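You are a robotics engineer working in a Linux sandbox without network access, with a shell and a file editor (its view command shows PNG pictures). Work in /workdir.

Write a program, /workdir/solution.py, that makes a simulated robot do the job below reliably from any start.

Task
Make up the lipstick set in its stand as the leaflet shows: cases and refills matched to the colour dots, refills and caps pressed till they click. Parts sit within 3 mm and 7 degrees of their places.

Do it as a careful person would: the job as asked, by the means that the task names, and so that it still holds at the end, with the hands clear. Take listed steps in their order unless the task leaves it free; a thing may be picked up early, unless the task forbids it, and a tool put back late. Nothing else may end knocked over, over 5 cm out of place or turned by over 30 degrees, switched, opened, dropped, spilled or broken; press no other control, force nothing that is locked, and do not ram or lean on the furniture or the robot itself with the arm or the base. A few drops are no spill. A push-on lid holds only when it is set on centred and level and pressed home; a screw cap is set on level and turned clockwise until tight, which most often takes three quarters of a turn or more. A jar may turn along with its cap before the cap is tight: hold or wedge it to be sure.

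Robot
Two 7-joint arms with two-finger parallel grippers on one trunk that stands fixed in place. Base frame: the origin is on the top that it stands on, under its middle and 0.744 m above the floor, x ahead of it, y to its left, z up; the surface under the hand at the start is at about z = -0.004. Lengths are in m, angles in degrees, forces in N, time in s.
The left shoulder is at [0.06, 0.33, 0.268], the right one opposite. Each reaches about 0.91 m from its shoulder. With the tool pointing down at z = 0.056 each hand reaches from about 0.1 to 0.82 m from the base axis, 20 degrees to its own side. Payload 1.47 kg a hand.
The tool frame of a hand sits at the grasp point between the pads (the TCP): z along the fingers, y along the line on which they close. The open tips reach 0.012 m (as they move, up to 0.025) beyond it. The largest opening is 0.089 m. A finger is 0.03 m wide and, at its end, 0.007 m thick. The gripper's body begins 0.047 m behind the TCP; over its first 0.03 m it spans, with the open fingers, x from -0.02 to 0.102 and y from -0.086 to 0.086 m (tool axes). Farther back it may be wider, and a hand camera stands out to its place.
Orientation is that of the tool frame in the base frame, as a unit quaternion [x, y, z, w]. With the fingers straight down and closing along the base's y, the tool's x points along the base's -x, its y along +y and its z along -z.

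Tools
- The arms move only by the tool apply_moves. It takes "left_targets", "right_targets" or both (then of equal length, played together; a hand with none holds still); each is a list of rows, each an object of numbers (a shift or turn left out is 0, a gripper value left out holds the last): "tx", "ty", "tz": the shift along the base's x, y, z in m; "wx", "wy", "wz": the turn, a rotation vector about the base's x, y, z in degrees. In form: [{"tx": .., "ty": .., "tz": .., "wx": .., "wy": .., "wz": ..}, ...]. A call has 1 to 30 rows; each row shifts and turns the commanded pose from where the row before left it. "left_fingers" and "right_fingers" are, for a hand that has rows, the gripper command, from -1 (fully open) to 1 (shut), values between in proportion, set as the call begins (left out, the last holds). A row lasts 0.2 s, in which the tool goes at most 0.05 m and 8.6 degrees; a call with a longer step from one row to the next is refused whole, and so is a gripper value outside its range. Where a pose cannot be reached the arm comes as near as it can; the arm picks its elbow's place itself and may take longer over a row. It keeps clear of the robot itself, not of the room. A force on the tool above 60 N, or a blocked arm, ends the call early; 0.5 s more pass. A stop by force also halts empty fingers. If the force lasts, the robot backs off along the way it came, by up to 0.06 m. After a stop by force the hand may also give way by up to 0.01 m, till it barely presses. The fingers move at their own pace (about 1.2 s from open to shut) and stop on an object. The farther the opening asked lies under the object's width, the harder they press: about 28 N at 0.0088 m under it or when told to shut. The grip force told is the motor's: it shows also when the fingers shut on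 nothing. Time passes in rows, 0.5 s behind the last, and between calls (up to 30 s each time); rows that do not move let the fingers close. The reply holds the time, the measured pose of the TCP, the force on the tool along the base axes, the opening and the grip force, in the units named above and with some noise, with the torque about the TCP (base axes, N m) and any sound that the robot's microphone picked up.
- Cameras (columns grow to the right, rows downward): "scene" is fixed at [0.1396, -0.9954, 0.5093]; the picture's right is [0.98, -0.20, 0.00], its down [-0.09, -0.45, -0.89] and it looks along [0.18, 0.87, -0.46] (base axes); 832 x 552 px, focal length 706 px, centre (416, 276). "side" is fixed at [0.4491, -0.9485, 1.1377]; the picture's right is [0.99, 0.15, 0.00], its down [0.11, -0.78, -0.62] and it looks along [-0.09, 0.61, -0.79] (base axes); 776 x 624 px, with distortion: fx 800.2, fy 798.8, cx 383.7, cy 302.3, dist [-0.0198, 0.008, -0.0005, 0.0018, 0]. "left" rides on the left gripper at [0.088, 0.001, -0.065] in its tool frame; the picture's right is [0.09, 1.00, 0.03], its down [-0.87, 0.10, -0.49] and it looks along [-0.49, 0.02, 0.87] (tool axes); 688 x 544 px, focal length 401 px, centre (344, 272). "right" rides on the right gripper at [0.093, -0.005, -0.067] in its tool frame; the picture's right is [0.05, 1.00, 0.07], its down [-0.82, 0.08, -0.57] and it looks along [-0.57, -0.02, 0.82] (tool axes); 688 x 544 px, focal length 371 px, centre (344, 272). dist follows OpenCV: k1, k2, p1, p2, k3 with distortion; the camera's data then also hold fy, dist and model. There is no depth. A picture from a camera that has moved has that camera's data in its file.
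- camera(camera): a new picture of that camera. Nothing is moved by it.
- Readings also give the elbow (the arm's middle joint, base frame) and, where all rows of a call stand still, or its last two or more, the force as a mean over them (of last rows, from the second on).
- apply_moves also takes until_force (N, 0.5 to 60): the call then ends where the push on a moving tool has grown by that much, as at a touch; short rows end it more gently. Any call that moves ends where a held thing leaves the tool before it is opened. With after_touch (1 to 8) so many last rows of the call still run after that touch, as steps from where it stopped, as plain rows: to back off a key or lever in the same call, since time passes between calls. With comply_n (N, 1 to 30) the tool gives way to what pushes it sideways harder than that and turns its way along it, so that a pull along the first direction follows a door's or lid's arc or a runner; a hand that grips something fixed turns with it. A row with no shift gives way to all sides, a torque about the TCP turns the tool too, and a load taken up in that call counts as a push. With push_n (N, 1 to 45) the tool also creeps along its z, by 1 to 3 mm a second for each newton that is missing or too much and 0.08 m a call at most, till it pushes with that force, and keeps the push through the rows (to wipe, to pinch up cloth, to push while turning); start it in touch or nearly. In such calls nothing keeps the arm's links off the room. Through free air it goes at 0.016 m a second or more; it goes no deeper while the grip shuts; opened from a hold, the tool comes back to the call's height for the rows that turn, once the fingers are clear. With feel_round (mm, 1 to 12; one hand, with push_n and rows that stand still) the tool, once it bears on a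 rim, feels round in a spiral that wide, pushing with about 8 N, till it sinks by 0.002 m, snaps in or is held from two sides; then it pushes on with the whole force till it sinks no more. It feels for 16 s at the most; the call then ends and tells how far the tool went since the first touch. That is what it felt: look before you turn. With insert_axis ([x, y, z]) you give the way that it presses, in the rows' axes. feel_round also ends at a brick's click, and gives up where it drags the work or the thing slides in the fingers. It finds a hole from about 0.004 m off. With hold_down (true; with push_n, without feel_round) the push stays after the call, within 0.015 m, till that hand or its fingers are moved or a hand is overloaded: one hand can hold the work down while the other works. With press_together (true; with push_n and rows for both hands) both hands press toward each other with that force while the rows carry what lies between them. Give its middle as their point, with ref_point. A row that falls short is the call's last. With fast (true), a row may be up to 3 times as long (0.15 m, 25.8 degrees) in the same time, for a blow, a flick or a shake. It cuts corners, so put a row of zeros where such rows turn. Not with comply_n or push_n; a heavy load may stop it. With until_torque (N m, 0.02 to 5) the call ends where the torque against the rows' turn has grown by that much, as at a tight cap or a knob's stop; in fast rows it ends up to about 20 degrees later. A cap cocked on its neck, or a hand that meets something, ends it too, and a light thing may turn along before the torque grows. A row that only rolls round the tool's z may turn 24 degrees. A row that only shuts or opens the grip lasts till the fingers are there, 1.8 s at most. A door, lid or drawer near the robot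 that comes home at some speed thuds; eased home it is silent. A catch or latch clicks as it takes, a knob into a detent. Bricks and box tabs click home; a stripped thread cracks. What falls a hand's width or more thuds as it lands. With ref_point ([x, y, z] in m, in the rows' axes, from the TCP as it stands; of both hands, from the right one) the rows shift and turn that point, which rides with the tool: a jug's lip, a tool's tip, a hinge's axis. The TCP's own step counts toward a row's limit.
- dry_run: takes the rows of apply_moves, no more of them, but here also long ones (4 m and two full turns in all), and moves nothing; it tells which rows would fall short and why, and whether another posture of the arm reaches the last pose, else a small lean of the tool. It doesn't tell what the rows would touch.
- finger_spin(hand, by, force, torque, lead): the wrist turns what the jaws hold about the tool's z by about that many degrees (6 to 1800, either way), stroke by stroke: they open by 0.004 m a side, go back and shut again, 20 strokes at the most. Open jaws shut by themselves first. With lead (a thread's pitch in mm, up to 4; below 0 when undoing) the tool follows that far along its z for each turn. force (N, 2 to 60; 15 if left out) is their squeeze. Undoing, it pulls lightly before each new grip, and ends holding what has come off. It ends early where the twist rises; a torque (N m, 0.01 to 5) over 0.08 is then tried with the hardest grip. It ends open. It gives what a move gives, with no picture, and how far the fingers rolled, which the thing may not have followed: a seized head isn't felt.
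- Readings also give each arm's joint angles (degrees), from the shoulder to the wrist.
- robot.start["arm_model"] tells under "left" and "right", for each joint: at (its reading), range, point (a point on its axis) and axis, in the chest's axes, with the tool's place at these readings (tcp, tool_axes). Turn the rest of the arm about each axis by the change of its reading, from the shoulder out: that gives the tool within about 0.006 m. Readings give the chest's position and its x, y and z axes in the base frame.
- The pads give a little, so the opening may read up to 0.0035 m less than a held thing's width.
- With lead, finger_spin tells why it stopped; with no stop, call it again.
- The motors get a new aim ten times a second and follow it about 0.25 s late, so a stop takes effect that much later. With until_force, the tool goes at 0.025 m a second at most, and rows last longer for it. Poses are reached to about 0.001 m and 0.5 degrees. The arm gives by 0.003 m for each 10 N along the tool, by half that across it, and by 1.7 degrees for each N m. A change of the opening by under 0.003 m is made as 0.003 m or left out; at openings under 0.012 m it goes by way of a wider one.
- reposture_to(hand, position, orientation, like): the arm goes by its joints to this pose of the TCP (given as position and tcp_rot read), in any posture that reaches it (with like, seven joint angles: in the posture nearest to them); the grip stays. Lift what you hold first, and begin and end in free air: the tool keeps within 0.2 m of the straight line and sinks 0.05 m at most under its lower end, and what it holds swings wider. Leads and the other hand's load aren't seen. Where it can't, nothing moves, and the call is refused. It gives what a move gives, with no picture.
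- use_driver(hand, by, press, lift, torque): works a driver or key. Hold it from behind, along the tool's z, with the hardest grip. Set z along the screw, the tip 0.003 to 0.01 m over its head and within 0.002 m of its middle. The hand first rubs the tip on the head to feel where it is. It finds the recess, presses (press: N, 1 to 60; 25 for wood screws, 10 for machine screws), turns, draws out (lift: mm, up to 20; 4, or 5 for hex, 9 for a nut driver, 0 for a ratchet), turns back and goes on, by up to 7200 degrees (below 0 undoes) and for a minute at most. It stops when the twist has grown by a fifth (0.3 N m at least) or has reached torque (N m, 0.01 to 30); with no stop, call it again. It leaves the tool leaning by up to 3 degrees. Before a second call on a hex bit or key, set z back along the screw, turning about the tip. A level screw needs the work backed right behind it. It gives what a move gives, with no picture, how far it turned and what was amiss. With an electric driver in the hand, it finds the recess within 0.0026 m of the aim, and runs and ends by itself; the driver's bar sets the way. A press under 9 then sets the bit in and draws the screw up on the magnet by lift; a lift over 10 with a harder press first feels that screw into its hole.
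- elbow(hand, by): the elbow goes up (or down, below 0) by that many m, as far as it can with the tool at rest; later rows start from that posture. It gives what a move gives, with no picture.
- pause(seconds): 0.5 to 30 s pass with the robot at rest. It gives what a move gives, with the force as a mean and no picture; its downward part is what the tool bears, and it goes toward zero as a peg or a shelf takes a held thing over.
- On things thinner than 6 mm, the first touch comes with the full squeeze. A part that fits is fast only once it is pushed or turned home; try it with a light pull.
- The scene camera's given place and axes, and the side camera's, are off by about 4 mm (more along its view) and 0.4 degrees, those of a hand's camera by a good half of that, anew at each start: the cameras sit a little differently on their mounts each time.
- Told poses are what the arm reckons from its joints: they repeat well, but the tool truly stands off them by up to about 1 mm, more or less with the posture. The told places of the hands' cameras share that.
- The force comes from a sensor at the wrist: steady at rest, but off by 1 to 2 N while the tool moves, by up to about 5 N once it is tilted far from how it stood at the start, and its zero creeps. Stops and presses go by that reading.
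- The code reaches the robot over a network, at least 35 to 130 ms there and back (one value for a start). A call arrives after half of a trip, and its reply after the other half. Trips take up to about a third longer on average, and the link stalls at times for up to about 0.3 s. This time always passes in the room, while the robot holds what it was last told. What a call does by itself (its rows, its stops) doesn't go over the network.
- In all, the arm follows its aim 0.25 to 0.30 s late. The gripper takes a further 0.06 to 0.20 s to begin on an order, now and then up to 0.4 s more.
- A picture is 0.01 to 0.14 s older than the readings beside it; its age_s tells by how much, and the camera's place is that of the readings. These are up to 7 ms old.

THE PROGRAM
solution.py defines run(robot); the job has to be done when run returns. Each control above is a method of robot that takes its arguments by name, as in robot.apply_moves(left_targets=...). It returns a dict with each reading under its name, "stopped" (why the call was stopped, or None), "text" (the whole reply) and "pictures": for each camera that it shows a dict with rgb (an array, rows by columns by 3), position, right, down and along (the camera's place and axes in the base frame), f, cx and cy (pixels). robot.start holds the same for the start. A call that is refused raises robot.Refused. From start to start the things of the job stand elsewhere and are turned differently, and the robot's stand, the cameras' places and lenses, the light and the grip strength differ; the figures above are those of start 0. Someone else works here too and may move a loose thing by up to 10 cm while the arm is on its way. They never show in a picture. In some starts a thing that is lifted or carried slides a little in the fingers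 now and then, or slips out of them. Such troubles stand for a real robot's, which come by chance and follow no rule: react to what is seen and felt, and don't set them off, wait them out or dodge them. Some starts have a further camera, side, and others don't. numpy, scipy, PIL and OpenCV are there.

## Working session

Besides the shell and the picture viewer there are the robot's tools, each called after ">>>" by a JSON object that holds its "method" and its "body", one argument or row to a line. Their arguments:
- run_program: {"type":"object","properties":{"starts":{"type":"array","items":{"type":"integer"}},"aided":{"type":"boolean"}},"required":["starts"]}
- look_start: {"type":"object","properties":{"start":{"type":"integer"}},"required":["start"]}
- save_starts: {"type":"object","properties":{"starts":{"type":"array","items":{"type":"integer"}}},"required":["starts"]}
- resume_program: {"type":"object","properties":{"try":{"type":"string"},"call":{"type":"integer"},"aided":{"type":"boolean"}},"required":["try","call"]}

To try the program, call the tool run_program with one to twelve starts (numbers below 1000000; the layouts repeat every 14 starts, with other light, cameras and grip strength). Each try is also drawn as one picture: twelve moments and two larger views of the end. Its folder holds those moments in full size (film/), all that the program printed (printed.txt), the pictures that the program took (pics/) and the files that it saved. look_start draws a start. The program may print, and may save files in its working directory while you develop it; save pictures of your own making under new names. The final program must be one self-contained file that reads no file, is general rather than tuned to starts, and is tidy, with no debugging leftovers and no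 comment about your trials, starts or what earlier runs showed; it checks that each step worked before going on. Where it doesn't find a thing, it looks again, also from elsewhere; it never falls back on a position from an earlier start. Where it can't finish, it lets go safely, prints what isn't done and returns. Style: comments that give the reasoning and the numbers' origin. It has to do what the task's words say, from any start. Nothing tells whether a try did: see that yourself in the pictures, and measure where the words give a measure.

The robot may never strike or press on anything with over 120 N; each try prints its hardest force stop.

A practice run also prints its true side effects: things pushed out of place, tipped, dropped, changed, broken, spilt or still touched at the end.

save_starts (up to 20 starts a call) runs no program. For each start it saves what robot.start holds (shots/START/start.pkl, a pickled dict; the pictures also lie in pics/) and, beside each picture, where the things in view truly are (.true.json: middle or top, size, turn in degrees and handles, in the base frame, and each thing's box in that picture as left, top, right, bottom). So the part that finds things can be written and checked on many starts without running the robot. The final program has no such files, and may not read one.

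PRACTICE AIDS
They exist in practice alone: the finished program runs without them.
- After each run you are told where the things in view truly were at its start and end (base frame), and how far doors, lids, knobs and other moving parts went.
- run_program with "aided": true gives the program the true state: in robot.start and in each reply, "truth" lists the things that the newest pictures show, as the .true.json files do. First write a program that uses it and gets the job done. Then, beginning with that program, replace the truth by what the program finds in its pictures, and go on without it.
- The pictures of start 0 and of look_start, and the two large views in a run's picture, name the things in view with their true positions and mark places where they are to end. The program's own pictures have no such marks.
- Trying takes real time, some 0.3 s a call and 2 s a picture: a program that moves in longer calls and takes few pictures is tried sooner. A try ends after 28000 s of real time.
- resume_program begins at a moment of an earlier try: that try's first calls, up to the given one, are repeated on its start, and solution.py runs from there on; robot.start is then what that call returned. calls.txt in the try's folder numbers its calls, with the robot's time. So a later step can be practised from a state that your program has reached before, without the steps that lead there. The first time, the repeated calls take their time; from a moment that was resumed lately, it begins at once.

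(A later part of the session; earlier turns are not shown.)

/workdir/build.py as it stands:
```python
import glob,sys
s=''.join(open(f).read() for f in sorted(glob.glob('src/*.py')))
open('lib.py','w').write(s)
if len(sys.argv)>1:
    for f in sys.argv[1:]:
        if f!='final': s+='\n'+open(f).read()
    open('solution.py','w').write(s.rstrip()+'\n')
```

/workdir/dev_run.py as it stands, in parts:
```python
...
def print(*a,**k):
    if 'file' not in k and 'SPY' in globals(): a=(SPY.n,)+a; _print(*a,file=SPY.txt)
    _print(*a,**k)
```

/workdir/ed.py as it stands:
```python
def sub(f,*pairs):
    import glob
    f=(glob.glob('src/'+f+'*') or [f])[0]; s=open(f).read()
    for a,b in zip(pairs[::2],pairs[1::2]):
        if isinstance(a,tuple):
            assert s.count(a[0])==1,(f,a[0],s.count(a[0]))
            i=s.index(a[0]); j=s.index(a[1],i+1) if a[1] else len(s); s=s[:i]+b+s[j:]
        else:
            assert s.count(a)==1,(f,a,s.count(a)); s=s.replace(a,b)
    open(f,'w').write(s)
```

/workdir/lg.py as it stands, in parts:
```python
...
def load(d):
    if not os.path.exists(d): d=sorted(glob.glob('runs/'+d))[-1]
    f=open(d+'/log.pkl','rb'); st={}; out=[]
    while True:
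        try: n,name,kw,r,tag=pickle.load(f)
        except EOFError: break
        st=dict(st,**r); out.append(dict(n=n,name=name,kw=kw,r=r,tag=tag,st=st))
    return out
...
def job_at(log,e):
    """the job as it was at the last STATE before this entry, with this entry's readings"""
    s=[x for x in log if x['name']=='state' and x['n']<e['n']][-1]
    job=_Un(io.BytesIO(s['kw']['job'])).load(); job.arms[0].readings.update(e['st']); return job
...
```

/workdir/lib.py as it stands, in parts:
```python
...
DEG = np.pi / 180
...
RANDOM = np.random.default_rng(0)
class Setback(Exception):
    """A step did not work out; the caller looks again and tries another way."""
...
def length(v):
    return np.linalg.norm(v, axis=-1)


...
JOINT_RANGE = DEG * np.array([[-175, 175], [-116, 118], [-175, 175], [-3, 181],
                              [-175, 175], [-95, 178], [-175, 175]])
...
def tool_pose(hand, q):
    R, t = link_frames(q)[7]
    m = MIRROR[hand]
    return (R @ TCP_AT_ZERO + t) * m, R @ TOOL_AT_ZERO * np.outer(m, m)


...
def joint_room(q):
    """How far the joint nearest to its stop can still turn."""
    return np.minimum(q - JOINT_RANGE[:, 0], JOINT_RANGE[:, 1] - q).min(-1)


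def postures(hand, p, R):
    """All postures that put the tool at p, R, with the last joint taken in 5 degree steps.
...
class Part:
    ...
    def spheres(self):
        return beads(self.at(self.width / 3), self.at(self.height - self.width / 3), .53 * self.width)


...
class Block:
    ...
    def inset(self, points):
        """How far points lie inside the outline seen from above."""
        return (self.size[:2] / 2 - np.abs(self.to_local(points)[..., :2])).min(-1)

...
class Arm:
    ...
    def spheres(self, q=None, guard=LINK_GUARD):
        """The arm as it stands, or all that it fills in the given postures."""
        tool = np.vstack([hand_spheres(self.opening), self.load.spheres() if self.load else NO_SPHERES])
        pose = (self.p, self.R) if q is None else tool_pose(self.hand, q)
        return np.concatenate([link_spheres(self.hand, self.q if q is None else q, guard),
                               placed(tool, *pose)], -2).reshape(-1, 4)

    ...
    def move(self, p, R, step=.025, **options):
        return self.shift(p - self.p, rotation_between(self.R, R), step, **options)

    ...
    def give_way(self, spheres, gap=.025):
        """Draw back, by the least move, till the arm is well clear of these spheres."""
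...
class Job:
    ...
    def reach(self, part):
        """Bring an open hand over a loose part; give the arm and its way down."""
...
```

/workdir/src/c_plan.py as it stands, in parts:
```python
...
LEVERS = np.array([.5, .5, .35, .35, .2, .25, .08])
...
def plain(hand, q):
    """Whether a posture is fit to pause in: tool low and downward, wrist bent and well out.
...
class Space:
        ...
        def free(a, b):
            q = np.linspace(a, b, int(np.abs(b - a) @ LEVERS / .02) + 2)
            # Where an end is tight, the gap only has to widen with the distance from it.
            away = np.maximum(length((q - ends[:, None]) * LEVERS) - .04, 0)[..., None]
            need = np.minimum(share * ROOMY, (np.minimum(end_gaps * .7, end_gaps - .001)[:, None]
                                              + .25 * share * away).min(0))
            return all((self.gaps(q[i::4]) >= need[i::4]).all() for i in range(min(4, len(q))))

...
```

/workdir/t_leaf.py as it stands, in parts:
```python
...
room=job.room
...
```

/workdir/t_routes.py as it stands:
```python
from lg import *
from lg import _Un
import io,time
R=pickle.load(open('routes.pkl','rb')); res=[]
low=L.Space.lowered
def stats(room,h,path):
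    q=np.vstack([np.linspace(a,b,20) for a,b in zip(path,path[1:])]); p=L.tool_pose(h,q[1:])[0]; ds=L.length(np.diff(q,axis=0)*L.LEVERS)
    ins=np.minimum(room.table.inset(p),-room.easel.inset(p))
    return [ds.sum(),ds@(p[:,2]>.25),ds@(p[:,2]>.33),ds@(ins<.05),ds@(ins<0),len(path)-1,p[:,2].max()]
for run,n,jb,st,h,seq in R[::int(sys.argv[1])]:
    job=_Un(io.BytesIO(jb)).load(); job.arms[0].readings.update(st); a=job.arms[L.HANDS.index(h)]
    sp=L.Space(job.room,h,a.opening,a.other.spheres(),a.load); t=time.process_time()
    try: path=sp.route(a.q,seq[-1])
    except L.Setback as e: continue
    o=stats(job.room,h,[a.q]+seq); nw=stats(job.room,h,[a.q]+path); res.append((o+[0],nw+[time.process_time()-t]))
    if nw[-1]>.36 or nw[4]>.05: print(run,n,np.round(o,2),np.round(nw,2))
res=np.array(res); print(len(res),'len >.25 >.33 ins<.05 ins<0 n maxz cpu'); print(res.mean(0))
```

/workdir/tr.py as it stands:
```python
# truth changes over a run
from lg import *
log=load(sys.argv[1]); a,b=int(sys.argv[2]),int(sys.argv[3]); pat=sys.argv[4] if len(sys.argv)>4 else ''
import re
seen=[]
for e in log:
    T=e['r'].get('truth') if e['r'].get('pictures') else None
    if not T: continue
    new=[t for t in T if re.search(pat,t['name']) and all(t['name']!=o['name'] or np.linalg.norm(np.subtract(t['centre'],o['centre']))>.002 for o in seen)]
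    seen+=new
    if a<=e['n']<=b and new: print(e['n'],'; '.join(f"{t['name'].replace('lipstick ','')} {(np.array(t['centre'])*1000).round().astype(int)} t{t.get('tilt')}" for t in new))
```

```bash
cd /workdir && python - <<'EOF'
import ed
ed.sub('c_',
'''"""Postures to pass on straight joint moves; two random trees grow till they meet."""''','''"""Postures to pass on straight joint moves, with as much room around as can be had."""''',
("        for share, draws in ((1, 150), (.5, 400), (.2, 1000)):",None),
'''        for share, draws in ((1, 150), (.5, 400), (.2, 1000)):
            paths = [path for _ in range(4 if self.load else 1) if (path := self.join(start, goal, free, draws))]
            if paths:
                return min((self.lowered(path, free) if self.load else path for path in paths), key=self.peril)[1:]
        raise Setback(f'no free route for the {self.hand} arm')

    def join(self, start, goal, free, draws):
        """The corners of a path, or None: two random trees grow till they meet, then corners are cut."""
        path = [start, goal] if free(start, goal) else None
        trees = [[[start]], [[goal]]]
        for draw in range(draws):
            if path:
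                break
            aim = np.clip(start + RANDOM.random() * (goal - start) + RANDOM.normal(size=7)
                          * RANDOM.uniform(.1, .4 + min(draw / 60, 1.5)), *(JOINT_RANGE + [.08, -.08]).T)
            mine, theirs = trees[draw % 2], trees[1 - draw % 2]
            branch = min(mine, key=lambda b: length((b[-1] - aim) * LEVERS))
            q = branch[-1] + (aim - branch[-1]) * min(1, .25 / length((aim - branch[-1]) * LEVERS))
            if plain(self.hand, q) and free(branch[-1], q):
                mine.append(branch + [q])
                facing = min(theirs, key=lambda b: length((b[-1] - q) * LEVERS))
                if free(q, facing[-1]):
                    path = (mine[-1] + facing[::-1])[::-1 if draw % 2 else 1]
        if not path:
            return None
        short, i = [start], 0
        while i < len(path) - 1:
            i = next(j for j in range(len(path) - 1, i, -1) if j == i + 1 or free(path[i], path[j]))
            short.append(path[i])
        return short

    def peril(self, path):
        """How badly a held part could fall along a path; a corner weighs as much as a short, low move."""
        q = np.vstack([np.linspace(a, b, 8) for a, b in zip(path, path[1:])])
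        p = tool_pose(self.hand, q[1:])[0]
        # What falls within 0.1 m of the table's edge or the leaflet may roll out of reach.
        inside = np.minimum(self.room.table.inset(p), -self.room.easel.inset(p))
        fall = p[:, 2] + 2 * np.maximum(.1 - inside, 0)
        return length(np.diff(q, axis=0) * LEVERS) @ fall ** 2 + .006 * len(path)

    def lowered(self, path, free):
        """Shift or add corners at random, so that a part is carried low and over the open table."""
        least = self.peril(path)
        for _ in range(700):
            i = RANDOM.integers(1, len(path))
            j = min(i + RANDOM.integers(2), len(path) - 1)
            q = (path[i - 1] + path[j]) / 2
            q += (j - i) * RANDOM.uniform(.6, 1) * (path[i] - q) + RANDOM.normal(size=7) * RANDOM.uniform(.2, .7) ** 2
            trial = path[:i] + [q] + path[j:]
            if (joint_room(q) > 5 * DEG and plain(self.hand, q) and (peril := self.peril(trial)) < .99 * least
                    and free(path[i - 1], q) and free(q, path[j])):
                path, least = trial, peril
        return path

''')
ed.sub('d_',
'''                    self.other.give_way(np.vstack([keep_free, self.spheres(np.vstack([
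                        .3 * self.q + .7 * way.postures[0], way.postures[[0, -1]]]))]))
''','''                    # With each failure, the other arm clears more of the way there.
                    arrival = np.linspace(way.postures[0], .9 * self.q + .1 * way.postures[0], 4)[:2 + len(failed)]
                    self.other.give_way(np.vstack([keep_free, self.spheres(np.vstack([arrival, way.postures[-1]]))]))
''')
ed.sub('i_','PATIENCE = 14 ','PATIENCE = 20 ')
EOF
tail -c 200 src_bak3/c_plan.py | cat -A | tail -3; python build.py && python t_routes.py 2
```

```text
        raise Setback(f'no free route for the {self.hand} arm')$
$
$
044_start23 650 [0.93 0.52 0.37 0.42 0.33 5.   0.49] [1.03 0.02 0.   0.21 0.09 4.   0.25]
046_start105 324 [1.73 0.46 0.29 0.83 0.6  5.   0.49] [1.52 0.32 0.11 0.25 0.19 5.   0.38]
046_start107 114 [0.93 0.43 0.   0.38 0.29 5.   0.33] [1.04 0.   0.   0.46 0.24 4.   0.19]
046_start107 199 [1.08 0.78 0.59 0.31 0.   3.   0.41] [1.29 0.29 0.14 0.14 0.   3.   0.4 ]
046_start111 198 [0.25 0.12 0.05 0.   0.   1.   0.38] [0.25 0.12 0.05 0.   0.   1.   0.38]
046_start111 429 [0.97 0.46 0.17 0.41 0.28 3.   0.35] [1.16 0.   0.   0.21 0.06 4.   0.16]
233 len >.25 >.33 ins<.05 ins<0 n maxz cpu
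[[0.5937 0.0582 0.0229 0.0796 0.026  2.1931 0.1983 0.    ]
 [0.5479 0.0036 0.0013 0.0074 0.0025 1.7597 0.1478 1.1389]]
```

```bash
cd /workdir && echo >> src/c_plan.py && python build.py dev_log.py dev_run.py && grep -n -B4 -- "-- the arms" solution.py | cat -A | cut -c1-60; awk 'length>120' lib.py | wc -l
```

```text
651-                path, least = trial, peril$
652-        return path$
653-$
654-$
655:# ------------------------------------------------------
0
```

>>> {"method": "run_program", "body": {
  "starts": [107,114,115,116,117,118,119,120,121,122],
  "aided": true
}}

```text
start 107: the program ran to its end; ended at 1372 s after 759 calls; force stops 0; side effects: none; picture: runs/048_start107/film.png
truly, at the start (base frame, m): lipstick case middle [0.017, 0.516, 0.021], turned 158.0 degrees; lipstick case middle [0.122, 0.611, 0.021], turned -30.0 degrees; lipstick case middle [0.056, 0.254, 0.021], turned 55.0 degrees; lipstick case middle [0.142, 0.485, 0.021], turned -140.0 degrees; lip brush middle [0.132, -0.225, 0.052], turned -130.0 degrees; lipstick refill middle [0.35, 0.012, 0.006], turned 121.0 degrees; clear lipstick cap middle [0.267, -0.026, 0.011], turned 117.0 degrees; lipstick refill middle [0.372, -0.099, 0.006], turned -90.0 degrees; clear lipstick cap middle [0.07, 0.535, 0.011], turned 145.0 degrees; lipstick refill middle [0.307, -0.092, 0.006], turned 57.0 degrees; clear lipstick cap middle [0.23, 0.427, 0.011], turned -109.0 degrees; lipstick refill middle [0.183, -0.02, 0.006], turned 96.0 degrees; clear lipstick cap middle [0.182, 0.435, 0.011], turned 49.0 degrees
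truly, at the end (base frame, m): lipstick case middle [0.094, 0.184, 0.03], turned 177.0 degrees; lipstick case middle [0.128, 0.156, 0.03], turned -23.0 degrees; lipstick case middle [0.164, 0.128, 0.03], turned -58.0 degrees; lipstick case middle [0.197, 0.099, 0.03], turned 166.0 degrees; lip brush middle [0.233, 0.07, 0.057], turned 117.0 degrees; lipstick refill middle [0.094, 0.184, 0.056], turned 139.0 degrees; clear lipstick cap middle [0.094, 0.184, 0.063], turned -41.0 degrees; lipstick refill middle [0.128, 0.156, 0.056], turned -40.0 degrees; clear lipstick cap middle [0.128, 0.156, 0.063], turned -100.0 degrees; lipstick refill middle [0.164, 0.128, 0.056], turned -70.0 degrees; clear lipstick cap middle [0.164, 0.128, 0.063], turned -131.0 degrees; lipstick refill middle [0.197, 0.099, 0.056], turned -46.0 degrees; clear lipstick cap middle [0.197, 0.099, 0.063], turned -137.0 degrees; lipstick stand middle [0.157, 0.123, 0.013], turned -40.0 degrees; lipstick leaflet middle [0.47, 0.273, 0.127], turned -79.0 degrees; refill holder middle [0.109, -0.141, 0.008], turned -75.0 degrees
61 Setback: no free pose for the left arm.
61 Setback: no free pose for the left arm.
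61 Setback: no free pose for the left arm.
750 The set is complete.
750 end cpu 197 calls 750

start 114: the program ran to its end; ended at 1138 s after 682 calls; force stops 0; side effects: none; picture: runs/048_start114/film.png
truly, at the start (base frame, m): lipstick case middle [0.437, 0.531, 0.015], turned 90.0 degrees; lipstick case middle [0.134, 0.205, 0.015], turned 147.0 degrees; lipstick case middle [0.322, 0.298, 0.015], turned -109.0 degrees; lipstick case middle [0.352, 0.262, 0.015], turned 16.0 degrees; lip brush middle [0.205, -0.205, 0.045], turned 175.0 degrees; lipstick refill middle [0.171, -0.113, 0.001], turned 121.0 degrees; clear lipstick cap middle [0.497, 0.295, 0.006], turned 112.0 degrees; lipstick refill middle [0.387, -0.068, 0.001], turned 153.0 degrees; clear lipstick cap middle [0.382, 0.227, 0.006], turned -163.0 degrees; lipstick refill middle [0.065, -0.092, 0.001], turned -77.0 degrees; clear lipstick cap middle [0.438, 0.304, 0.006], turned -90.0 degrees; lipstick refill middle [0.132, -0.042, 0.001], turned 35.0 degrees; clear lipstick cap middle [0.559, 0.38, 0.006], turned -6.0 degrees; lipstick leaflet middle [0.606, 0.041, 0.118], turned -110.0 degrees; lipstick stand middle [0.294, 0.128, 0.007], turned -57.0 degrees; refill holder middle [0.227, -0.125, 0.003], turned -105.0 degrees
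truly, at the end (base frame, m): lipstick case middle [0.255, 0.2, 0.024], turned -163.0 degrees; lipstick case middle [0.278, 0.165, 0.024], turned -17.0 degrees; lipstick case middle [0.302, 0.13, 0.024], turned -106.0 degrees; lipstick case middle [0.325, 0.094, 0.024], turned -88.0 degrees; lip brush middle [0.349, 0.058, 0.05], turned 134.0 degrees; lipstick refill middle [0.255, 0.2, 0.048], turned -57.0 degrees; clear lipstick cap middle [0.255, 0.2, 0.056], turned 35.0 degrees; lipstick refill middle [0.278, 0.165, 0.048], turned -56.0 degrees; clear lipstick cap middle [0.278, 0.165, 0.056], turned -85.0 degrees; lipstick refill middle [0.302, 0.13, 0.048], turned 63.0 degrees; clear lipstick cap middle [0.302, 0.13, 0.056], turned 47.0 degrees; lipstick refill middle [0.325, 0.094, 0.048], turned 92.0 degrees; clear lipstick cap middle [0.325, 0.094, 0.056], turned -148.0 degrees; lipstick leaflet middle [0.606, 0.041, 0.118], turned -110.0 degrees; refill holder middle [0.227, -0.125, 0.003], turned -105.0 degrees; lipstick stand middle [0.295, 0.127, 0.007], turned -57.0 degrees
289 Setback: the fingers missed the refill.
674 The set is complete.
674 end cpu 143 calls 674

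start 115: the program ran to its end; ended at 1115 s after 709 calls; force stops 0; side effects: none; picture: runs/048_start115/film.png
truly, at the start (base frame, m): lipstick case middle [0.313, 0.546, 0.011], turned 172.0 degrees; lipstick case middle [0.392, 0.582, 0.011], turned 121.0 degrees; lipstick case middle [0.417, 0.424, 0.011], turned -98.0 degrees; lipstick case middle [0.221, 0.389, 0.011], turned -97.0 degrees; lip brush middle [0.309, -0.144, 0.041], turned -23.0 degrees; lipstick refill middle [0.21, -0.017, -0.002], turned 179.0 degrees; clear lipstick cap middle [0.522, 0.517, 0.002], turned -45.0 degrees; lipstick refill middle [0.434, -0.058, -0.002], turned 6.0 degrees; clear lipstick cap middle [0.356, 0.336, 0.002], turned -102.0 degrees; lipstick refill middle [0.33, -0.225, -0.002], turned 100.0 degrees; clear lipstick cap middle [0.443, 0.639, 0.002], turned -127.0 degrees; lipstick refill middle [0.146, 0.164, -0.002], turned 152.0 degrees; clear lipstick cap middle [0.22, 0.44, 0.002], turned 16.0 degrees; lipstick leaflet middle [0.581, 0.153, 0.124], turned -87.0 degrees; lipstick stand middle [0.269, 0.164, 0.003], turned -131.0 degrees; refill holder middle [0.293, -0.063, -0.001], turned -79.0 degrees
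truly, at the end (base frame, m): lipstick case middle [0.329, 0.221, 0.02], turned 130.0 degrees; lipstick case middle [0.301, 0.189, 0.02], turned 66.0 degrees; lipstick case middle [0.274, 0.157, 0.02], turned -137.0 degrees; lipstick case middle [0.246, 0.125, 0.02], turned 119.0 degrees; lip brush middle [0.219, 0.093, 0.046], turned 147.0 degrees; lipstick refill middle [0.329, 0.221, 0.044], turned 50.0 degrees; clear lipstick cap middle [0.329, 0.221, 0.051], turned -17.0 degrees; lipstick refill middle [0.301, 0.189, 0.044], turned 30.0 degrees; clear lipstick cap middle [0.301, 0.189, 0.051], turned -160.0 degrees; lipstick refill middle [0.274, 0.157, 0.044], turned 33.0 degrees; clear lipstick cap middle [0.274, 0.157, 0.051], turned -163.0 degrees; lipstick refill middle [0.246, 0.125, 0.044], turned -140.0 degrees; clear lipstick cap middle [0.246, 0.125, 0.051], turned 169.0 degrees; lipstick stand middle [0.269, 0.163, 0.003], turned -131.0 degrees; refill holder middle [0.293, -0.063, -0.001], turned -79.0 degrees; lipstick leaflet middle [0.581, 0.153, 0.124], turned -87.0 degrees
623 Setback: the cap has shifted in the fingers.
699 The set is complete.
699 end cpu 128 calls 699

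start 116: the program ran to its end; ended at 1420 s after 837 calls; force stops 0; side effects: none; picture: runs/048_start116/film.png
truly, at the start (base frame, m): lipstick case middle [0.447, 0.133, 0.016], turned 103.0 degrees; lipstick case middle [0.285, 0.323, 0.016], turned -52.0 degrees; lipstick case middle [0.313, 0.222, 0.016], turned -108.0 degrees; lipstick case middle [0.484, 0.037, 0.016], turned 109.0 degrees; lip brush middle [0.216, -0.434, 0.046], turned 111.0 degrees; lipstick refill middle [0.14, -0.125, 0.002], turned -51.0 degrees; clear lipstick cap middle [0.417, 0.036, 0.006], turned 43.0 degrees; lipstick refill middle [0.141, -0.25, 0.002], turned 50.0 degrees; clear lipstick cap middle [0.06, 0.217, 0.006], turned -19.0 degrees; lipstick refill middle [0.44, -0.312, 0.002], turned 136.0 degrees; clear lipstick cap middle [0.4, -0.032, 0.006], turned -60.0 degrees; lipstick refill middle [0.174, -0.292, 0.002], turned -31.0 degrees; clear lipstick cap middle [0.267, 0.164, 0.006], turned 175.0 degrees; lipstick stand middle [0.317, -0.092, 0.008], turned -80.0 degrees; lipstick leaflet middle [0.637, -0.166, 0.128], turned -96.0 degrees; refill holder middle [0.259, -0.363, 0.003], turned -121.0 degrees
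truly, at the end (base frame, m): lipstick case middle [0.318, -0.006, 0.025], turned -107.0 degrees; lipstick case middle [0.325, -0.049, 0.025], turned 161.0 degrees; lipstick case middle [0.332, -0.091, 0.025], turned 81.0 degrees; lipstick case middle [0.338, -0.133, 0.025], turned 133.0 degrees; lip brush middle [0.345, -0.175, 0.051], turned 76.0 degrees; lipstick refill middle [0.318, -0.006, 0.049], turned -132.0 degrees; clear lipstick cap middle [0.318, -0.006, 0.056], turned 38.0 degrees; lipstick refill middle [0.325, -0.049, 0.049], turned 125.0 degrees; clear lipstick cap middle [0.325, -0.049, 0.056], turned 95.0 degrees; lipstick refill middle [0.332, -0.091, 0.049], turned -70.0 degrees; clear lipstick cap middle [0.332, -0.091, 0.056], turned 106.0 degrees; lipstick refill middle [0.338, -0.133, 0.049], turned 99.0 degrees; clear lipstick cap middle [0.338, -0.133, 0.056], turned 130.0 degrees; lipstick stand middle [0.324, -0.09, 0.008], turned -81.0 degrees; lipstick leaflet middle [0.637, -0.166, 0.128], turned -96.0 degrees; refill holder middle [0.259, -0.363, 0.003], turned -121.0 degrees
135 Setback: the fingers missed the refill.
513 Setback: the cap did not click.
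823 The set is complete.
823 end cpu 193 calls 823

start 117: the program ran to its end; ended at 1108 s after 672 calls; force stops 0; side effects: none; picture: runs/048_start117/film.png
truly, at the start (base frame, m): lipstick case middle [0.185, 0.135, 0.017], turned 117.0 degrees; lipstick case middle [0.2, 0.39, 0.017], turned -148.0 degrees; lipstick case middle [0.325, 0.3, 0.017], turned 37.0 degrees; lipstick case middle [0.453, 0.392, 0.017], turned 129.0 degrees; lip brush middle [0.237, -0.292, 0.047], turned -177.0 degrees; lipstick refill middle [0.382, -0.32, 0.004], turned 140.0 degrees; clear lipstick cap middle [0.242, 0.149, 0.008], turned 114.0 degrees; lipstick refill middle [0.425, -0.253, 0.004], turned 29.0 degrees; clear lipstick cap middle [0.3, 0.207, 0.008], turned 171.0 degrees; lipstick refill middle [0.335, -0.352, 0.004], turned 62.0 degrees; clear lipstick cap middle [0.422, 0.147, 0.008], turned -59.0 degrees; lipstick refill middle [0.419, -0.182, 0.004], turned -92.0 degrees; clear lipstick cap middle [0.425, 0.249, 0.008], turned 126.0 degrees; lipstick leaflet middle [0.636, 0.004, 0.126], turned -89.0 degrees; lipstick stand middle [0.32, 0.033, 0.01], turned -101.0 degrees
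truly, at the end (base frame, m): lipstick case middle [0.343, 0.111, 0.026], turned -56.0 degrees; lipstick case middle [0.335, 0.07, 0.026], turned -8.0 degrees; lipstick case middle [0.326, 0.029, 0.026], turned 32.0 degrees; lipstick case middle [0.318, -0.012, 0.026], turned 56.0 degrees; lip brush middle [0.31, -0.054, 0.052], turned 127.0 degrees; lipstick refill middle [0.343, 0.111, 0.05], turned 93.0 degrees; clear lipstick cap middle [0.343, 0.111, 0.057], turned -72.0 degrees; lipstick refill middle [0.335, 0.07, 0.05], turned -84.0 degrees; clear lipstick cap middle [0.335, 0.07, 0.057], turned -161.0 degrees; lipstick refill middle [0.326, 0.029, 0.05], turned -87.0 degrees; clear lipstick cap middle [0.326, 0.029, 0.057], turned 110.0 degrees; lipstick refill middle [0.318, -0.012, 0.05], turned -102.0 degrees; clear lipstick cap middle [0.318, -0.012, 0.057], turned -44.0 degrees; lipstick stand middle [0.32, 0.032, 0.01], turned -101.0 degrees; refill holder middle [0.201, -0.218, 0.005], turned -64.0 degrees; lipstick leaflet middle [0.636, 0.004, 0.126], turned -89.0 degrees
179 Setback: the refill slipped out of the right hand.
659 The set is complete.
659 end cpu 127 calls 659

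start 118: the program ran to its end; ended at 1208 s after 644 calls; force stops 0; side effects: none; picture: runs/048_start118/film.png
truly, at the start (base frame, m): lipstick case middle [0.388, 0.137, 0.02], turned -46.0 degrees; lipstick case middle [0.291, 0.216, 0.02], turned -19.0 degrees; lipstick case middle [0.358, 0.084, 0.02], turned 154.0 degrees; lipstick case middle [0.244, 0.067, 0.02], turned 153.0 degrees; lip brush middle [0.403, -0.514, 0.051], turned 25.0 degrees; lipstick refill middle [0.13, -0.136, 0.006], turned 11.0 degrees; clear lipstick cap middle [0.206, 0.159, 0.01], turned -90.0 degrees; lipstick refill middle [0.356, -0.291, 0.006], turned -117.0 degrees; clear lipstick cap middle [0.091, -0.018, 0.01], turned 10.0 degrees; lipstick refill middle [0.413, -0.252, 0.006], turned -49.0 degrees; clear lipstick cap middle [0.156, -0.051, 0.01], turned 62.0 degrees; lipstick refill middle [0.3, -0.477, 0.006], turned 142.0 degrees; clear lipstick cap middle [0.022, 0.103, 0.01], turned -173.0 degrees; lipstick leaflet middle [0.632, -0.081, 0.125], turned -88.0 degrees; lipstick stand middle [0.306, -0.087, 0.012], turned -117.0 degrees; refill holder middle [0.408, -0.429, 0.007], turned -94.0 degrees
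truly, at the end (base frame, m): lipstick case middle [0.353, -0.016, 0.03], turned -87.0 degrees; lipstick case middle [0.333, -0.055, 0.03], turned 90.0 degrees; lipstick case middle [0.313, -0.094, 0.03], turned 141.0 degrees; lipstick case middle [0.293, -0.133, 0.03], turned -114.0 degrees; lip brush middle [0.273, -0.172, 0.056], turned -152.0 degrees; lipstick refill middle [0.353, -0.016, 0.054], turned 71.0 degrees; clear lipstick cap middle [0.353, -0.016, 0.062], turned -177.0 degrees; lipstick refill middle [0.333, -0.055, 0.054], turned 50.0 degrees; clear lipstick cap middle [0.333, -0.055, 0.062], turned 82.0 degrees; lipstick refill middle [0.313, -0.094, 0.054], turned 64.0 degrees; clear lipstick cap middle [0.313, -0.094, 0.062], turned -148.0 degrees; lipstick refill middle [0.293, -0.133, 0.054], turned 80.0 degrees; clear lipstick cap middle [0.293, -0.133, 0.062], turned 125.0 degrees; lipstick stand middle [0.307, -0.088, 0.012], turned -117.0 degrees; lipstick leaflet middle [0.632, -0.081, 0.125], turned -88.0 degrees; refill holder middle [0.408, -0.429, 0.007], turned -94.0 degrees
634 The set is complete.
634 end cpu 281 calls 634

start 119: the program ran to its end; ended at 1136 s after 706 calls; force stops 0; side effects: none; picture: runs/048_start119/film.png
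truly, at the start (base frame, m): lipstick case middle [0.164, 0.028, 0.017], turned -121.0 degrees; lipstick case middle [0.292, 0.152, 0.017], turned -141.0 degrees; lipstick case middle [0.104, 0.168, 0.017], turned -174.0 degrees; lipstick case middle [0.124, -0.112, 0.017], turned -36.0 degrees; lip brush middle [0.296, -0.494, 0.047], turned -170.0 degrees; lipstick refill middle [0.126, -0.26, 0.003], turned -144.0 degrees; clear lipstick cap middle [0.338, -0.02, 0.007], turned -122.0 degrees; lipstick refill middle [0.175, -0.279, 0.003], turned 66.0 degrees; clear lipstick cap middle [0.339, 0.076, 0.007], turned -173.0 degrees; lipstick refill middle [0.471, -0.398, 0.003], turned 163.0 degrees; clear lipstick cap middle [0.061, 0.102, 0.007], turned -106.0 degrees; lipstick refill middle [0.377, -0.33, 0.003], turned 144.0 degrees; clear lipstick cap middle [0.259, 0.095, 0.007], turned 119.0 degrees; lipstick leaflet middle [0.518, -0.107, 0.121], turned -106.0 degrees; refill holder middle [0.304, -0.411, 0.004], turned -95.0 degrees; lipstick stand middle [0.285, -0.167, 0.009], turned -76.0 degrees
truly, at the end (base frame, m): lipstick case middle [0.272, -0.084, 0.026], turned 13.0 degrees; lipstick case middle [0.283, -0.126, 0.026], turned -156.0 degrees; lipstick case middle [0.293, -0.167, 0.026], turned 124.0 degrees; lipstick case middle [0.303, -0.209, 0.026], turned -23.0 degrees; lip brush middle [0.314, -0.25, 0.052], turned 130.0 degrees; lipstick refill middle [0.272, -0.084, 0.05], turned 149.0 degrees; clear lipstick cap middle [0.272, -0.084, 0.057], turned -138.0 degrees; lipstick refill middle [0.283, -0.126, 0.05], turned 105.0 degrees; clear lipstick cap middle [0.283, -0.126, 0.057], turned 104.0 degrees; lipstick refill middle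 [0.293, -0.167, 0.05], turned 32.0 degrees; clear lipstick cap middle [0.293, -0.167, 0.057], turned -140.0 degrees; lipstick refill middle [0.303, -0.209, 0.05], turned -93.0 degrees; clear lipstick cap middle [0.303, -0.209, 0.057], turned -75.0 degrees; lipstick leaflet middle [0.518, -0.107, 0.121], turned -106.0 degrees; lipstick stand middle [0.285, -0.167, 0.009], turned -76.0 degrees; refill holder middle [0.304, -0.411, 0.004], turned -95.0 degrees
330 Setback: the fingers missed the refill.
697 The set is complete.
697 end cpu 168 calls 697

start 120: the program ran to its end; ended at 1629 s after 912 calls; force stops 0; side effects: none; picture: runs/048_start120/film.png
truly, at the start (base frame, m): lipstick case middle [0.403, 0.214, 0.017], turned -66.0 degrees; lipstick case middle [0.082, 0.181, 0.017], turned 46.0 degrees; lipstick case middle [0.328, 0.069, 0.017], turned 150.0 degrees; lipstick case middle [0.256, 0.064, 0.017], turned 89.0 degrees; lip brush middle [0.09, -0.517, 0.049], turned -119.0 degrees; lipstick refill middle [0.293, -0.308, 0.003], turned 2.0 degrees; clear lipstick cap middle [0.412, 0.125, 0.008], turned 172.0 degrees; lipstick refill middle [0.389, -0.391, 0.003], turned -55.0 degrees; clear lipstick cap middle [0.383, -0.014, 0.008], turned -168.0 degrees; lipstick refill middle [0.316, -0.373, 0.003], turned -113.0 degrees; clear lipstick cap middle [0.235, 0.016, 0.008], turned 154.0 degrees; lipstick refill middle [0.212, -0.519, 0.003], turned 54.0 degrees; clear lipstick cap middle [0.153, 0.111, 0.008], turned 68.0 degrees; lipstick leaflet middle [0.531, -0.226, 0.123], turned -84.0 degrees; lipstick stand middle [0.218, -0.169, 0.01], turned -129.0 degrees
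truly, at the end (base frame, m): lipstick case middle [0.279, -0.108, 0.027], turned -24.0 degrees; lipstick case middle [0.251, -0.142, 0.027], turned -157.0 degrees; lipstick case middle [0.223, -0.177, 0.027], turned -55.0 degrees; lipstick case middle [0.195, -0.211, 0.027], turned -72.0 degrees; lip brush middle [0.167, -0.245, 0.054], turned 83.0 degrees; lipstick refill middle [0.279, -0.108, 0.052], turned 54.0 degrees; clear lipstick cap middle [0.279, -0.108, 0.06], turned -179.0 degrees; lipstick refill middle [0.251, -0.142, 0.052], turned 79.0 degrees; clear lipstick cap middle [0.251, -0.142, 0.06], turned -160.0 degrees; lipstick refill middle [0.223, -0.177, 0.052], turned 9.0 degrees; clear lipstick cap middle [0.223, -0.177, 0.06], turned 66.0 degrees; lipstick refill middle [0.195, -0.211, 0.052], turned 64.0 degrees; clear lipstick cap middle [0.195, -0.211, 0.06], turned 8.0 degrees; lipstick stand middle [0.218, -0.17, 0.01], turned -129.0 degrees; lipstick leaflet middle [0.531, -0.226, 0.123], turned -84.0 degrees; refill holder middle [0.147, -0.453, 0.005], turned -132.0 degrees
204 Setback: the refill slipped out of the left hand.
285 Setback: the refill slipped out of the left hand.
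896 The set is complete.
896 end cpu 234 calls 896

start 121: the program ran to its end; ended at 1294 s after 728 calls; force stops 0; side effects: none; picture: runs/048_start121/film.png
truly, at the start (base frame, m): lipstick case middle [0.017, 0.516, 0.021], turned 158.0 degrees; lipstick case middle [0.122, 0.611, 0.021], turned -30.0 degrees; lipstick case middle [0.056, 0.254, 0.021], turned 55.0 degrees; lipstick case middle [0.142, 0.485, 0.021], turned -140.0 degrees; lip brush middle [0.132, -0.225, 0.052], turned -130.0 degrees; lipstick refill middle [0.35, 0.012, 0.006], turned 121.0 degrees; clear lipstick cap middle [0.267, -0.026, 0.011], turned 117.0 degrees; lipstick refill middle [0.372, -0.099, 0.006], turned -90.0 degrees; clear lipstick cap middle [0.07, 0.535, 0.011], turned 145.0 degrees; lipstick refill middle [0.307, -0.092, 0.006], turned 57.0 degrees; clear lipstick cap middle [0.23, 0.427, 0.011], turned -109.0 degrees; lipstick refill middle [0.183, -0.02, 0.006], turned 96.0 degrees; clear lipstick cap middle [0.182, 0.435, 0.011], turned 49.0 degrees
truly, at the end (base frame, m): lipstick case middle [0.093, 0.183, 0.03], turned 178.0 degrees; lipstick case middle [0.128, 0.155, 0.03], turned -25.0 degrees; lipstick case middle [0.163, 0.126, 0.03], turned 76.0 degrees; lipstick case middle [0.197, 0.097, 0.03], turned 15.0 degrees; lip brush middle [0.232, 0.068, 0.057], turned 116.0 degrees; lipstick refill middle [0.093, 0.183, 0.056], turned -32.0 degrees; clear lipstick cap middle [0.093, 0.183, 0.063], turned -55.0 degrees; lipstick refill middle [0.128, 0.155, 0.056], turned -55.0 degrees; clear lipstick cap middle [0.128, 0.155, 0.063], turned -117.0 degrees; lipstick refill middle [0.163, 0.126, 0.056], turned -55.0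 degrees; clear lipstick cap middle [0.163, 0.126, 0.063], turned -132.0 degrees; lipstick refill middle [0.197, 0.097, 0.056], turned 140.0 degrees; clear lipstick cap middle [0.197, 0.097, 0.063], turned -24.0 degrees; lipstick stand middle [0.156, 0.121, 0.013], turned -40.0 degrees; lipstick leaflet middle [0.473, 0.276, 0.127], turned -80.0 degrees; refill holder middle [0.109, -0.141, 0.008], turned -75.0 degrees
60 Setback: no free pose for the right arm.
60 Setback: no free pose for the right arm.
60 Setback: no free pose for the right arm.
721 The set is complete.
721 end cpu 210 calls 721

start 122: the program ran to its end; ended at 1400 s after 800 calls; force stops 0; side effects: none; picture: runs/048_start122/film.png
truly, at the start (base frame, m): lipstick case middle [0.143, 0.009, 0.014], turned -179.0 degrees; lipstick case middle [0.222, 0.009, 0.014], turned 38.0 degrees; lipstick case middle [0.337, 0.243, 0.014], turned 125.0 degrees; lipstick case middle [0.189, -0.035, 0.014], turned -5.0 degrees; lip brush middle [0.234, -0.536, 0.046], turned 33.0 degrees; lipstick refill middle [0.115, -0.187, 0.0], turned -41.0 degrees; clear lipstick cap middle [0.092, 0.195, 0.005], turned 3.0 degrees; lipstick refill middle [0.116, -0.258, 0.0], turned 96.0 degrees; clear lipstick cap middle [0.267, 0.193, 0.005], turned 99.0 degrees; lipstick refill middle [0.43, -0.018, 0.0], turned -114.0 degrees; clear lipstick cap middle [0.33, 0.032, 0.005], turned 107.0 degrees; lipstick refill middle [0.185, -0.32, 0.0], turned 140.0 degrees; clear lipstick cap middle [0.21, 0.068, 0.005], turned 28.0 degrees; lipstick leaflet middle [0.588, -0.204, 0.121], turned -101.0 degrees; lipstick stand middle [0.31, -0.193, 0.007], turned -110.0 degrees; refill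 holder middle [0.268, -0.457, 0.002], turned -113.0 degrees
truly, at the end (base frame, m): lipstick case middle [0.347, -0.113, 0.024], turned -34.0 degrees; lipstick case middle [0.332, -0.155, 0.024], turned 168.0 degrees; lipstick case middle [0.317, -0.198, 0.024], turned -135.0 degrees; lipstick case middle [0.302, -0.24, 0.024], turned 125.0 degrees; lip brush middle [0.288, -0.281, 0.051], turned 73.0 degrees; lipstick refill middle [0.347, -0.113, 0.049], turned 51.0 degrees; clear lipstick cap middle [0.347, -0.113, 0.057], turned -20.0 degrees; lipstick refill middle [0.332, -0.155, 0.049], turned 162.0 degrees; clear lipstick cap middle [0.332, -0.155, 0.057], turned 70.0 degrees; lipstick refill middle [0.317, -0.198, 0.049], turned -125.0 degrees; clear lipstick cap middle [0.317, -0.198, 0.057], turned -64.0 degrees; lipstick refill middle [0.302, -0.24, 0.049], turned -108.0 degrees; clear lipstick cap middle [0.302, -0.24, 0.057], turned 159.0 degrees; lipstick leaflet middle [0.588, -0.204, 0.121], turned -101.0 degrees; lipstick stand middle [0.311, -0.193, 0.007], turned -110.0 degrees; refill holder middle [0.268, -0.457, 0.002], turned -113.0 degrees
215 Setback: the fingers missed the refill.
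792 The set is complete.
792 end cpu 282 calls 792
```

```bash
cd /workdir; for a in "048_start114 270 300" "048_start116 118 146" "048_start119 315 340" "048_start122 200 225"; do echo $a; python tr.py $a refill | cut -c1-150 | head -4; done; echo; python tr.py 048_start121 0 800 leaflet | cut -c1-150; echo; ./sl 048_start116 478 545 130
```

```text
048_start114 270 300
292 refill [116 -53   1] t90
048_start116 118 146
138 refill [ 226 -104    2] t90
048_start119 315 340
333 refill [ 375 -379    3] t90
048_start122 200 225
220 refill [ 181 -240    0] t90

2 leaflet [470 273 127] t0
129 leaflet [473 276 127] t0

478 r [ 0.5 0.2 -19.8] for=4 -> [286.2 -33.3 79.1] F [-0.2, 0.1, 0.2] w 0.0211 
479 r [ 0. 0. -19.4] for=4 -> [286.2 -32.8 69.1] F [-0.2, -0.1, 0.8] w 0.0211 ['stop']
480 r [ 0. 0. 77.2] -> [285.6 -32.9 145.8] F [-0.2, 0.1, 0.2] w 0.0211 
481 r [29. 26.6 0.5] -> [315.7 -6.6 146.9] F [-0.4, 0.3, -0.1] w 0.0211 
482 r [ -0.7 0.2 -28.5] for=5 -> [314.1 -5.9 118. ] F [-0.1, 0.2, 0.0] w 0.0211 
483 r [ 0.5 -0.4 -19.6] for=4 -> [314.7 -7. 98.3] F [-0.1, 0.2, -0.3] w 0.0211 
484 r [ 0. 0. -25.4] for=4 -> [315.7 -6.3 88.8] F [-0.4, 0.0, 1.5] w 0.0211 ['stop']
485 r [ 0. 0. -15.9] for=4 -> [315.6 -6.2 88.7] F [-0.3, 0.0, 1.5] w 0.0211 ['stop']
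486 r [0. 0. 9.7] -> [314.7 -6.7 98. ] F [-0.2, 0.0, -0.5] w 0.0211 
487 r [-0. -0.4 0.2] for=5 -> [314.6 -6.7 97.8] F [0.1, 0.1, -0.5] w 0.0211 
488 r [ 0.1 -0.7 0.6] for=4 -> [314.9 -7.4 98.7] F [-0.3, 0.7, 0.0] w 0.0211 
489 r [ 0. 0. -25.8] for=4 -> [315.4 -7.4 83.3] F [0.1, 0.8, 0.8] w 0.0211 ['stop']
[482-489] sink True dz 1.4 aside [-1.2 -0.7] 0s
490 r fin=0.3 -> [315.2 -7.8 83. ] F [0.1, 0.3, 0.1] w 0.0313 
491 r [ 0. 0. 63.9] -> [314.8 -8.3 148. ] F [0.1, 0.3, 0.1] w 0.0313 
[465-491] insert right None 3s
492 r fin=1 -> [315. -8.2 147.9] F [0.1, 0.3, 0.0] w 0.0 
493 repos r -> [480.8 -71.6 272. ] F [0.1, 0.1, 0.2] w 0.0 
494 repos r -> [313.2 -6.2 166.4] F [-0.1, 0.1, 0.0] w 0.0 
496 camera right press_home
497 r [ 1.8 -0.3 -36.5] for=5 -> [315.4 -6. 130.7] F [-0.4, 0.1, 0.5] w 0.0 
498 r [ 0.6 -0.6 -20.8] for=4 -> [316. -7.1 109. ] F [-0.4, 0.2, 0.3] w 0.0 
499 r [ 0. 0. -12.1] for=4 -> [316.2 -6.7 102.7] F [-0.6, -0.1, 1.1] w 0.0 ['stop']
500 r [-0.5 -0.8 -1.9] -> [315.9 -6.8 102.5] F [0.5, 0.0, 4.6] w 0.0 
501 r [-0.4 -0.7 -1.9] -> [315.7 -5.9 102.4] F [-0.1, -0.2, 9.6] w 0.0 
502 r [-0.3 -1.2 -1.9] -> [316.4 -6.7 101.9] F [-0.7, -0.2, 14.4] w 0.0 
503 r [-0.6 -0.8 -1.9] -> [316.6 -6.2 102.1] F [-0.9, -0.1, 17.4] w 0.0 
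504 r [-0.7 -1. -1.9] -> [316.3 -6.4 102. ] F [-0.4, 0.0, 21.1] w 0.0 
505 r [-0.6 -0.9 -1.9] -> [316.1 -5.9 101.9] F [-0.3, -0.5, 26.2] w 0.0 
506 r [-0.5 -1.2 -1.9] -> [316.6 -6.4 101.8] F [-0.6, -0.5, 31.1] w 0.0 
507 r [-0.7 -0.9 -1.9] -> [316.6 -6. 101.7] F [-0.9, -0.6, 36.0] w 0.0 
508 r [-0.7 -1.1 -1.9] -> [316.6 -5.8 101.6] F [-1.4, -1.2, 40.9] w 0.0 
509 r [-0.7 -1.2 -1.9] -> [316.4 -5.9 101.6] F [-0.7, -1.2, 45.4] w 0.0 
510 r [-0.6 -1.2 -1.9] -> [316.7 -6.2 101.4] F [-0.4, -0.8, 49.9] w 0.0 
511 r [-0.4 -0.5 -0.5] -> [316.7 -6.3 101.4] F [-0.7, -0.7, 50.4] w 0.0 
512 r [ 6.7 11.7 20.3] -> [316.2 -5.6 102.6] F [0.1, -0.4, 5.1] w 0.0 
513 r [ 0. 0. 63.8] -> [315.9 -6.8 164.6] F [-0.1, 0.0, 0.0] w 0.0 
[492-513] press_home right EXC 0s
513 Setback: the cap did not click.
514 r fin=0.25 -> [315.9 -6.9 164.4] F [0.1, 0.0, 0.1] w 0.0326 
515 repos l -> [400.2 152.8 197.9] F [-1.3, -0.5, -0.4] w 0.0411 
516 repos r -> [315.7 -6.7 145.7] F [0.0, 0.2, 0.3] w 0.0326 
518 camera right retrieve
519 r [ -0.7 0.6 -42.3] for=5 -> [315.3 -6. 103.9] F [-0.1, 0.1, 0.3] w 0.0326 
520 r [ -0.6 0.1 -20.5] for=4 -> [314. -5.9 83. ] F [-0.2, 0.1, 0.2] w 0.0326 
521 r fin=1 -> [314.1 -5.9 83. ] F [-0.2, 0.1, 0.5] w 0.0211 
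522 r [0. 0. 4.] for=4 -> [314. -6. 87.4] F [0.0, 0.1, -0.3] w 0.0211 
523 r [ 0. -0. 9.5] -> [314.2 -5.8 97.4] F [-0.1, 0.0, 0.1] w 0.0211 
524 camera right draw_off
525 r [ 0. -0. 7.] -> [314.6 -6.2 104.5] F [-0.1, 0.3, 0.1] w 0.0211 
526 camera right draw_off
[522-526] draw_off right True 0s
527 r [ 0. 0. 41.2] -> [314.1 -5.7 145.8] F [-0.3, -0.1, 0.2] w 0.0211 
[514-527] retrieve right None 1s
528 repos r -> [320.6 -47.8 146.4] F [-0.2, 0.5, -0.2] w 0.0211 
530 repos l -> [358.6 53.3 188.1] F [-1.3, -0.5, -0.5] w 0.0411 
531 camera left insert
532 camera right insert
 held cap 1 change [-0.3 -0.1 0.4] -0.7 err(tool) [ 0.9 -0.1 0. ] -0.6
533 r [-27.3 -27.1 0.4] -> [293.9 -75. 147.3] F [0.0, 0.2, 0.1] w 0.0211 
534 r [ -0.4 0.3 -50.1] for=5 -> [293.6 -74.7 96.6] F [-0.1, 0.1, 0.1] w 0.0211 
535 r [ -0.2 0.1 -19.4] for=4 -> [293.6 -74.8 76.5] F [-0.3, -0.1, 0.2] w 0.0211 
536 r [ 0. 0. -18.3] for=4 -> [293.9 -74.6 69.9] F [-0.2, 0.1, 0.7] w 0.0211 ['stop']
537 r [ 0. 0. 77.4] -> [293.8 -75. 147.8] F [-0.3, 0.0, 0.0] w 0.0211 
538 r [29.3 26.7 -1. ] -> [323.8 -48.4 147.2] F [-0.1, 0.1, 0.0] w 0.0211 
539 r [ -0.4 0.1 -28. ] for=5 -> [322.8 -47.9 118.3] F [-0.2, 0.1, 0.3] w 0.0211 
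540 r [ 0.3 -0.4 -19.1] for=4 -> [322.8 -48.8 99.8] F [-0.3, 0.2, 0.4] w 0.0211 
541 r [ 0. 0. -26.1] for=4 -> [322.6 -48.5 93.6] F [0.1, 0.0, 0.2] w 0.0211 ['stop']
542 r [ 0. 0. -19.9] for=4 -> [323.2 -47.9 83.2] F [-0.2, 0.2, 1.5] w 0.0211 ['stop']
[539-542] sink True dz 0.5 aside [0. 0.4] 0s
543 r [0. 0. 4.] for=4 -> [322.3 -48.6 87.1] F [-0.8, -0.1, 0.2] w 0.0211 
544 r [0. 0. 9.5] -> [322. -48.5 97.2] F [-0.2, 0.2, 0.1] w 0.0211 
545 camera right draw_off
```

```bash
cd /workdir && cat t_leaf.py; G=.05 python t_leaf.py 048_start121 | awk '$1+0<135' | cut -c1-160 | head -30; python - <<'EOF'
from lg import *
log=load('048_start121')
print([ (e['n'],np.round(t['centre'],3).tolist()[:2]) for e in log if e['n']<135 for t in e['r'].get('truth') or [] if 'leaflet' in t['name']][-5:])
t=[t for e in log[:8] for t in e['r'].get('truth') or [] if 'leaflet' in t['name']][0]; print({k:v for k,v in t.items()})
j=job_at(log,[e for e in log if e['n']==100][0]); print(j.room.easel)
EOF
```

```text
from lg import *
from lib import *
rn=sys.argv[1]
log=load(rn); l2=load(sys.argv[2]) if len(sys.argv)>2 else log
job=job_at(l2,[e for e in l2 if e['n']>35][0])
room=job.room
print(room.easel)
prev={}
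for e in log:
    r=e['st']
    for h in HANDS:
        if f'{h}_joint angles' not in r: continue
        q=np.array(r[f'{h}_joint angles'])*DEG
        if h in prev and abs(q-prev[h]).max()>.01:
            Q=np.linspace(prev[h],q,30)
            L=link_spheres(h,Q); T=placed(hand_spheres(r[f'{h}_grip_width']),*tool_pose(h,Q))
            gl=(room.easel.distance(L[...,:3])-L[...,3]).min(); gt=(room.easel.distance(T[...,:3])-T[...,3]).min()
            if min(gl,gt)<float(os.environ.get("G",.03)): print(e['n'],e['name'],h,round(gl,3),round(gt,3),(prev[h]/DEG).round(),(q/DEG).round(),np.round(e['kw'].get('like',[])),r.get('stopped'))
        prev[h]=q
[(130, [0.473, 0.276]), (131, [0.473, 0.276]), (132, [0.473, 0.276]), (133, [0.473, 0.276]), (134, [0.473, 0.276])]
{'name': 'lipstick leaflet', 'centre': [0.47, 0.273, 0.127], 'size': [0.402, 0.185, 0.254], 'yaw': -79.0, 'tilt': 0, 'foot_top_z': [0.0, 0.254]}
Easel(foot=array([0.4815, 0.2822, 0.    ]), yaw=np.float64(0.23028776583001695), size=array([0.1998, 0.4352, 0.2754]))Traceback (most recent call last):
  File "/workdir/t_leaf.py", line 5, in <module>
    job=job_at(l2,[e for e in l2 if e['n']>35][0])
  File "/workdir/lg.py", line 32, in job_at
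    s=[x for x in log if x['name']=='state' and x['n']<e['n']][-1]
      ~~~~~~~~~~~~~~~~~~~~~~~~~~~~~~~~~~~~~~~~~~~~~~~~~~~~~~~~^^^^
IndexError: list index out of range
```

```bash
cd /workdir && sed -i "s/e\['n'\]>35/e['n']>70/" t_leaf.py; G=.06 python t_leaf.py 048_start121 | awk '$1+0<135' | sed -E 's/ +/ /g' | cut -c1-130 | head -30; python - <<'EOF'
from lg import *
log=load('048_start121')
print([ (e['n'],t['centre'][0]) for e in log if 90<e['n']<131 for t in e['r'].get('truth') or [] if 'leaflet' in t['name'] and e['name']=='camera'])
EOF
grep -n "def find_easel" -A48 src/*.py | cut -d- -f3- | cut -c1-125
```

```text
Easel(foot=array([0.4815, 0.2822, 0. ]), yaw=np.float64(0.23028776583001695), size=array([0.1998, 0.4352, 0.2754]))
34 reposture_to left 0.146 0.058 [ 43. -3. -12. 111. -18. 83. 125.] [ 8. -20. -16. 128. -26. 87. 134.] [ 10. -20. -18. 128. -26. 8
95 reposture_to left 0.159 0.053 [ 19. -4. 22. 131. 15. 81. 15.] [ 14. -20. -1. 138. 58. 29. -20.] [ 14. -20. -1. 138. 58. 29. -20
96 reposture_to left 0.159 0.047 [ 14. -20. -1. 138. 58. 29. -20.] [ 10. -37. -24. 145. 102. -23. -56.] [ 9. -37. -24. 145. 101. -
105 reposture_to right 0.143 0.046 [ 62. 8. 16. 126. -3. 46. -121.] [ 36. 6. -2. 128. 2. 32. -130.] [ 41. 6. -7. 128. 3. 31. -131.
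113 reposture_to right 0.144 0.053 [ 36. 6. -2. 128. 2. 31. -130.] [ 43. 2. 2. 128. 36. 61. 65.] [ 37. 2. 9. 128. 35. 61. 65.] Non
124 reposture_to left 0.161 0.06 [ 17. -29. 15. 167. 6. 65. -64.] [ 8. -34. -3. 165. 38. 34. -50.] [ 9. -34. -4. 165. 37. 34. -50.
125 reposture_to left 0.158 0.026 [ 8. -34. -3. 165. 38. 34. -50.] [ 0. -38. -22. 163. 69. 2. -36.] [ 1. -39. -23. 163. 69. 2. -35
126 reposture_to left 0.182 0.037 [ 0. -38. -22. 163. 69. 2. -36.] [ -8. -43. -41. 161. 101. -28. -22.] [ -7. -43. -42. 161. 100. 
[(99, 0.47), (114, 0.47), (115, 0.47), (129, 0.473)]
src/e_picture.py:142:def find_easel(pictures):
    """The leaflet's place: where its outline is lighter inside than outside."""
    t = np.linspace(.03, .97, 16)[:, None]
    corners = np.array([(0, -.5, 0), (0, .5, 0), (1, .5, 1), (1, -.5, 1)]) * EASEL_SIZE
    border = np.vstack([a + t * (b - a) for a, b in zip(corners, np.roll(corners, -1, 0))])
    inward = np.repeat(unit(np.roll(corners, 1, 0) - corners), len(t), 0)
    papers = [cv2.morphologyEx(picture.log.min(2), cv2.MORPH_CLOSE, np.ones((7, 7))) for picture in pictures]

    def score(poses, reach, step=1):
        inside, outside = [(border + s * reach * inward)[::step] * poses[:, None, [3, 4, 3]] @ turn(2, -poses[:, 2])
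                           + poses[:, None, :3] * [1, 1, 0] for s in (1, -1)]
        total = 0
        for picture, paper in zip(pictures, papers):
            lighter = np.clip(picture.at(paper, inside) - picture.at(paper, outside), -.3, .3)
            total += ((lighter - .05) * (picture.shows(inside) & picture.shows(outside))).sum(1)
        return total

    poses = grid(np.arange(.29, .71, .015), np.arange(-.5, .55, .02), np.arange(-40, 41, 5) * DEG, [1.], [1.])
    pose = poses[np.argmax(score(poses, .02, 2))]
    pose, _ = climb(lambda poses: sum(score(poses, reach) for reach in (.016, .008, .004)),
                    pose, [.015, .015, .05, .02, .04])
    # The board's plane is found to a few mm, its top and sides only to some 20 mm.
    size = EASEL_SIZE * 1.08
    return Easel(np.r_[pose[:2], 0] + heading(pose[2]) * size[0] / 2, pose[2], size)
```

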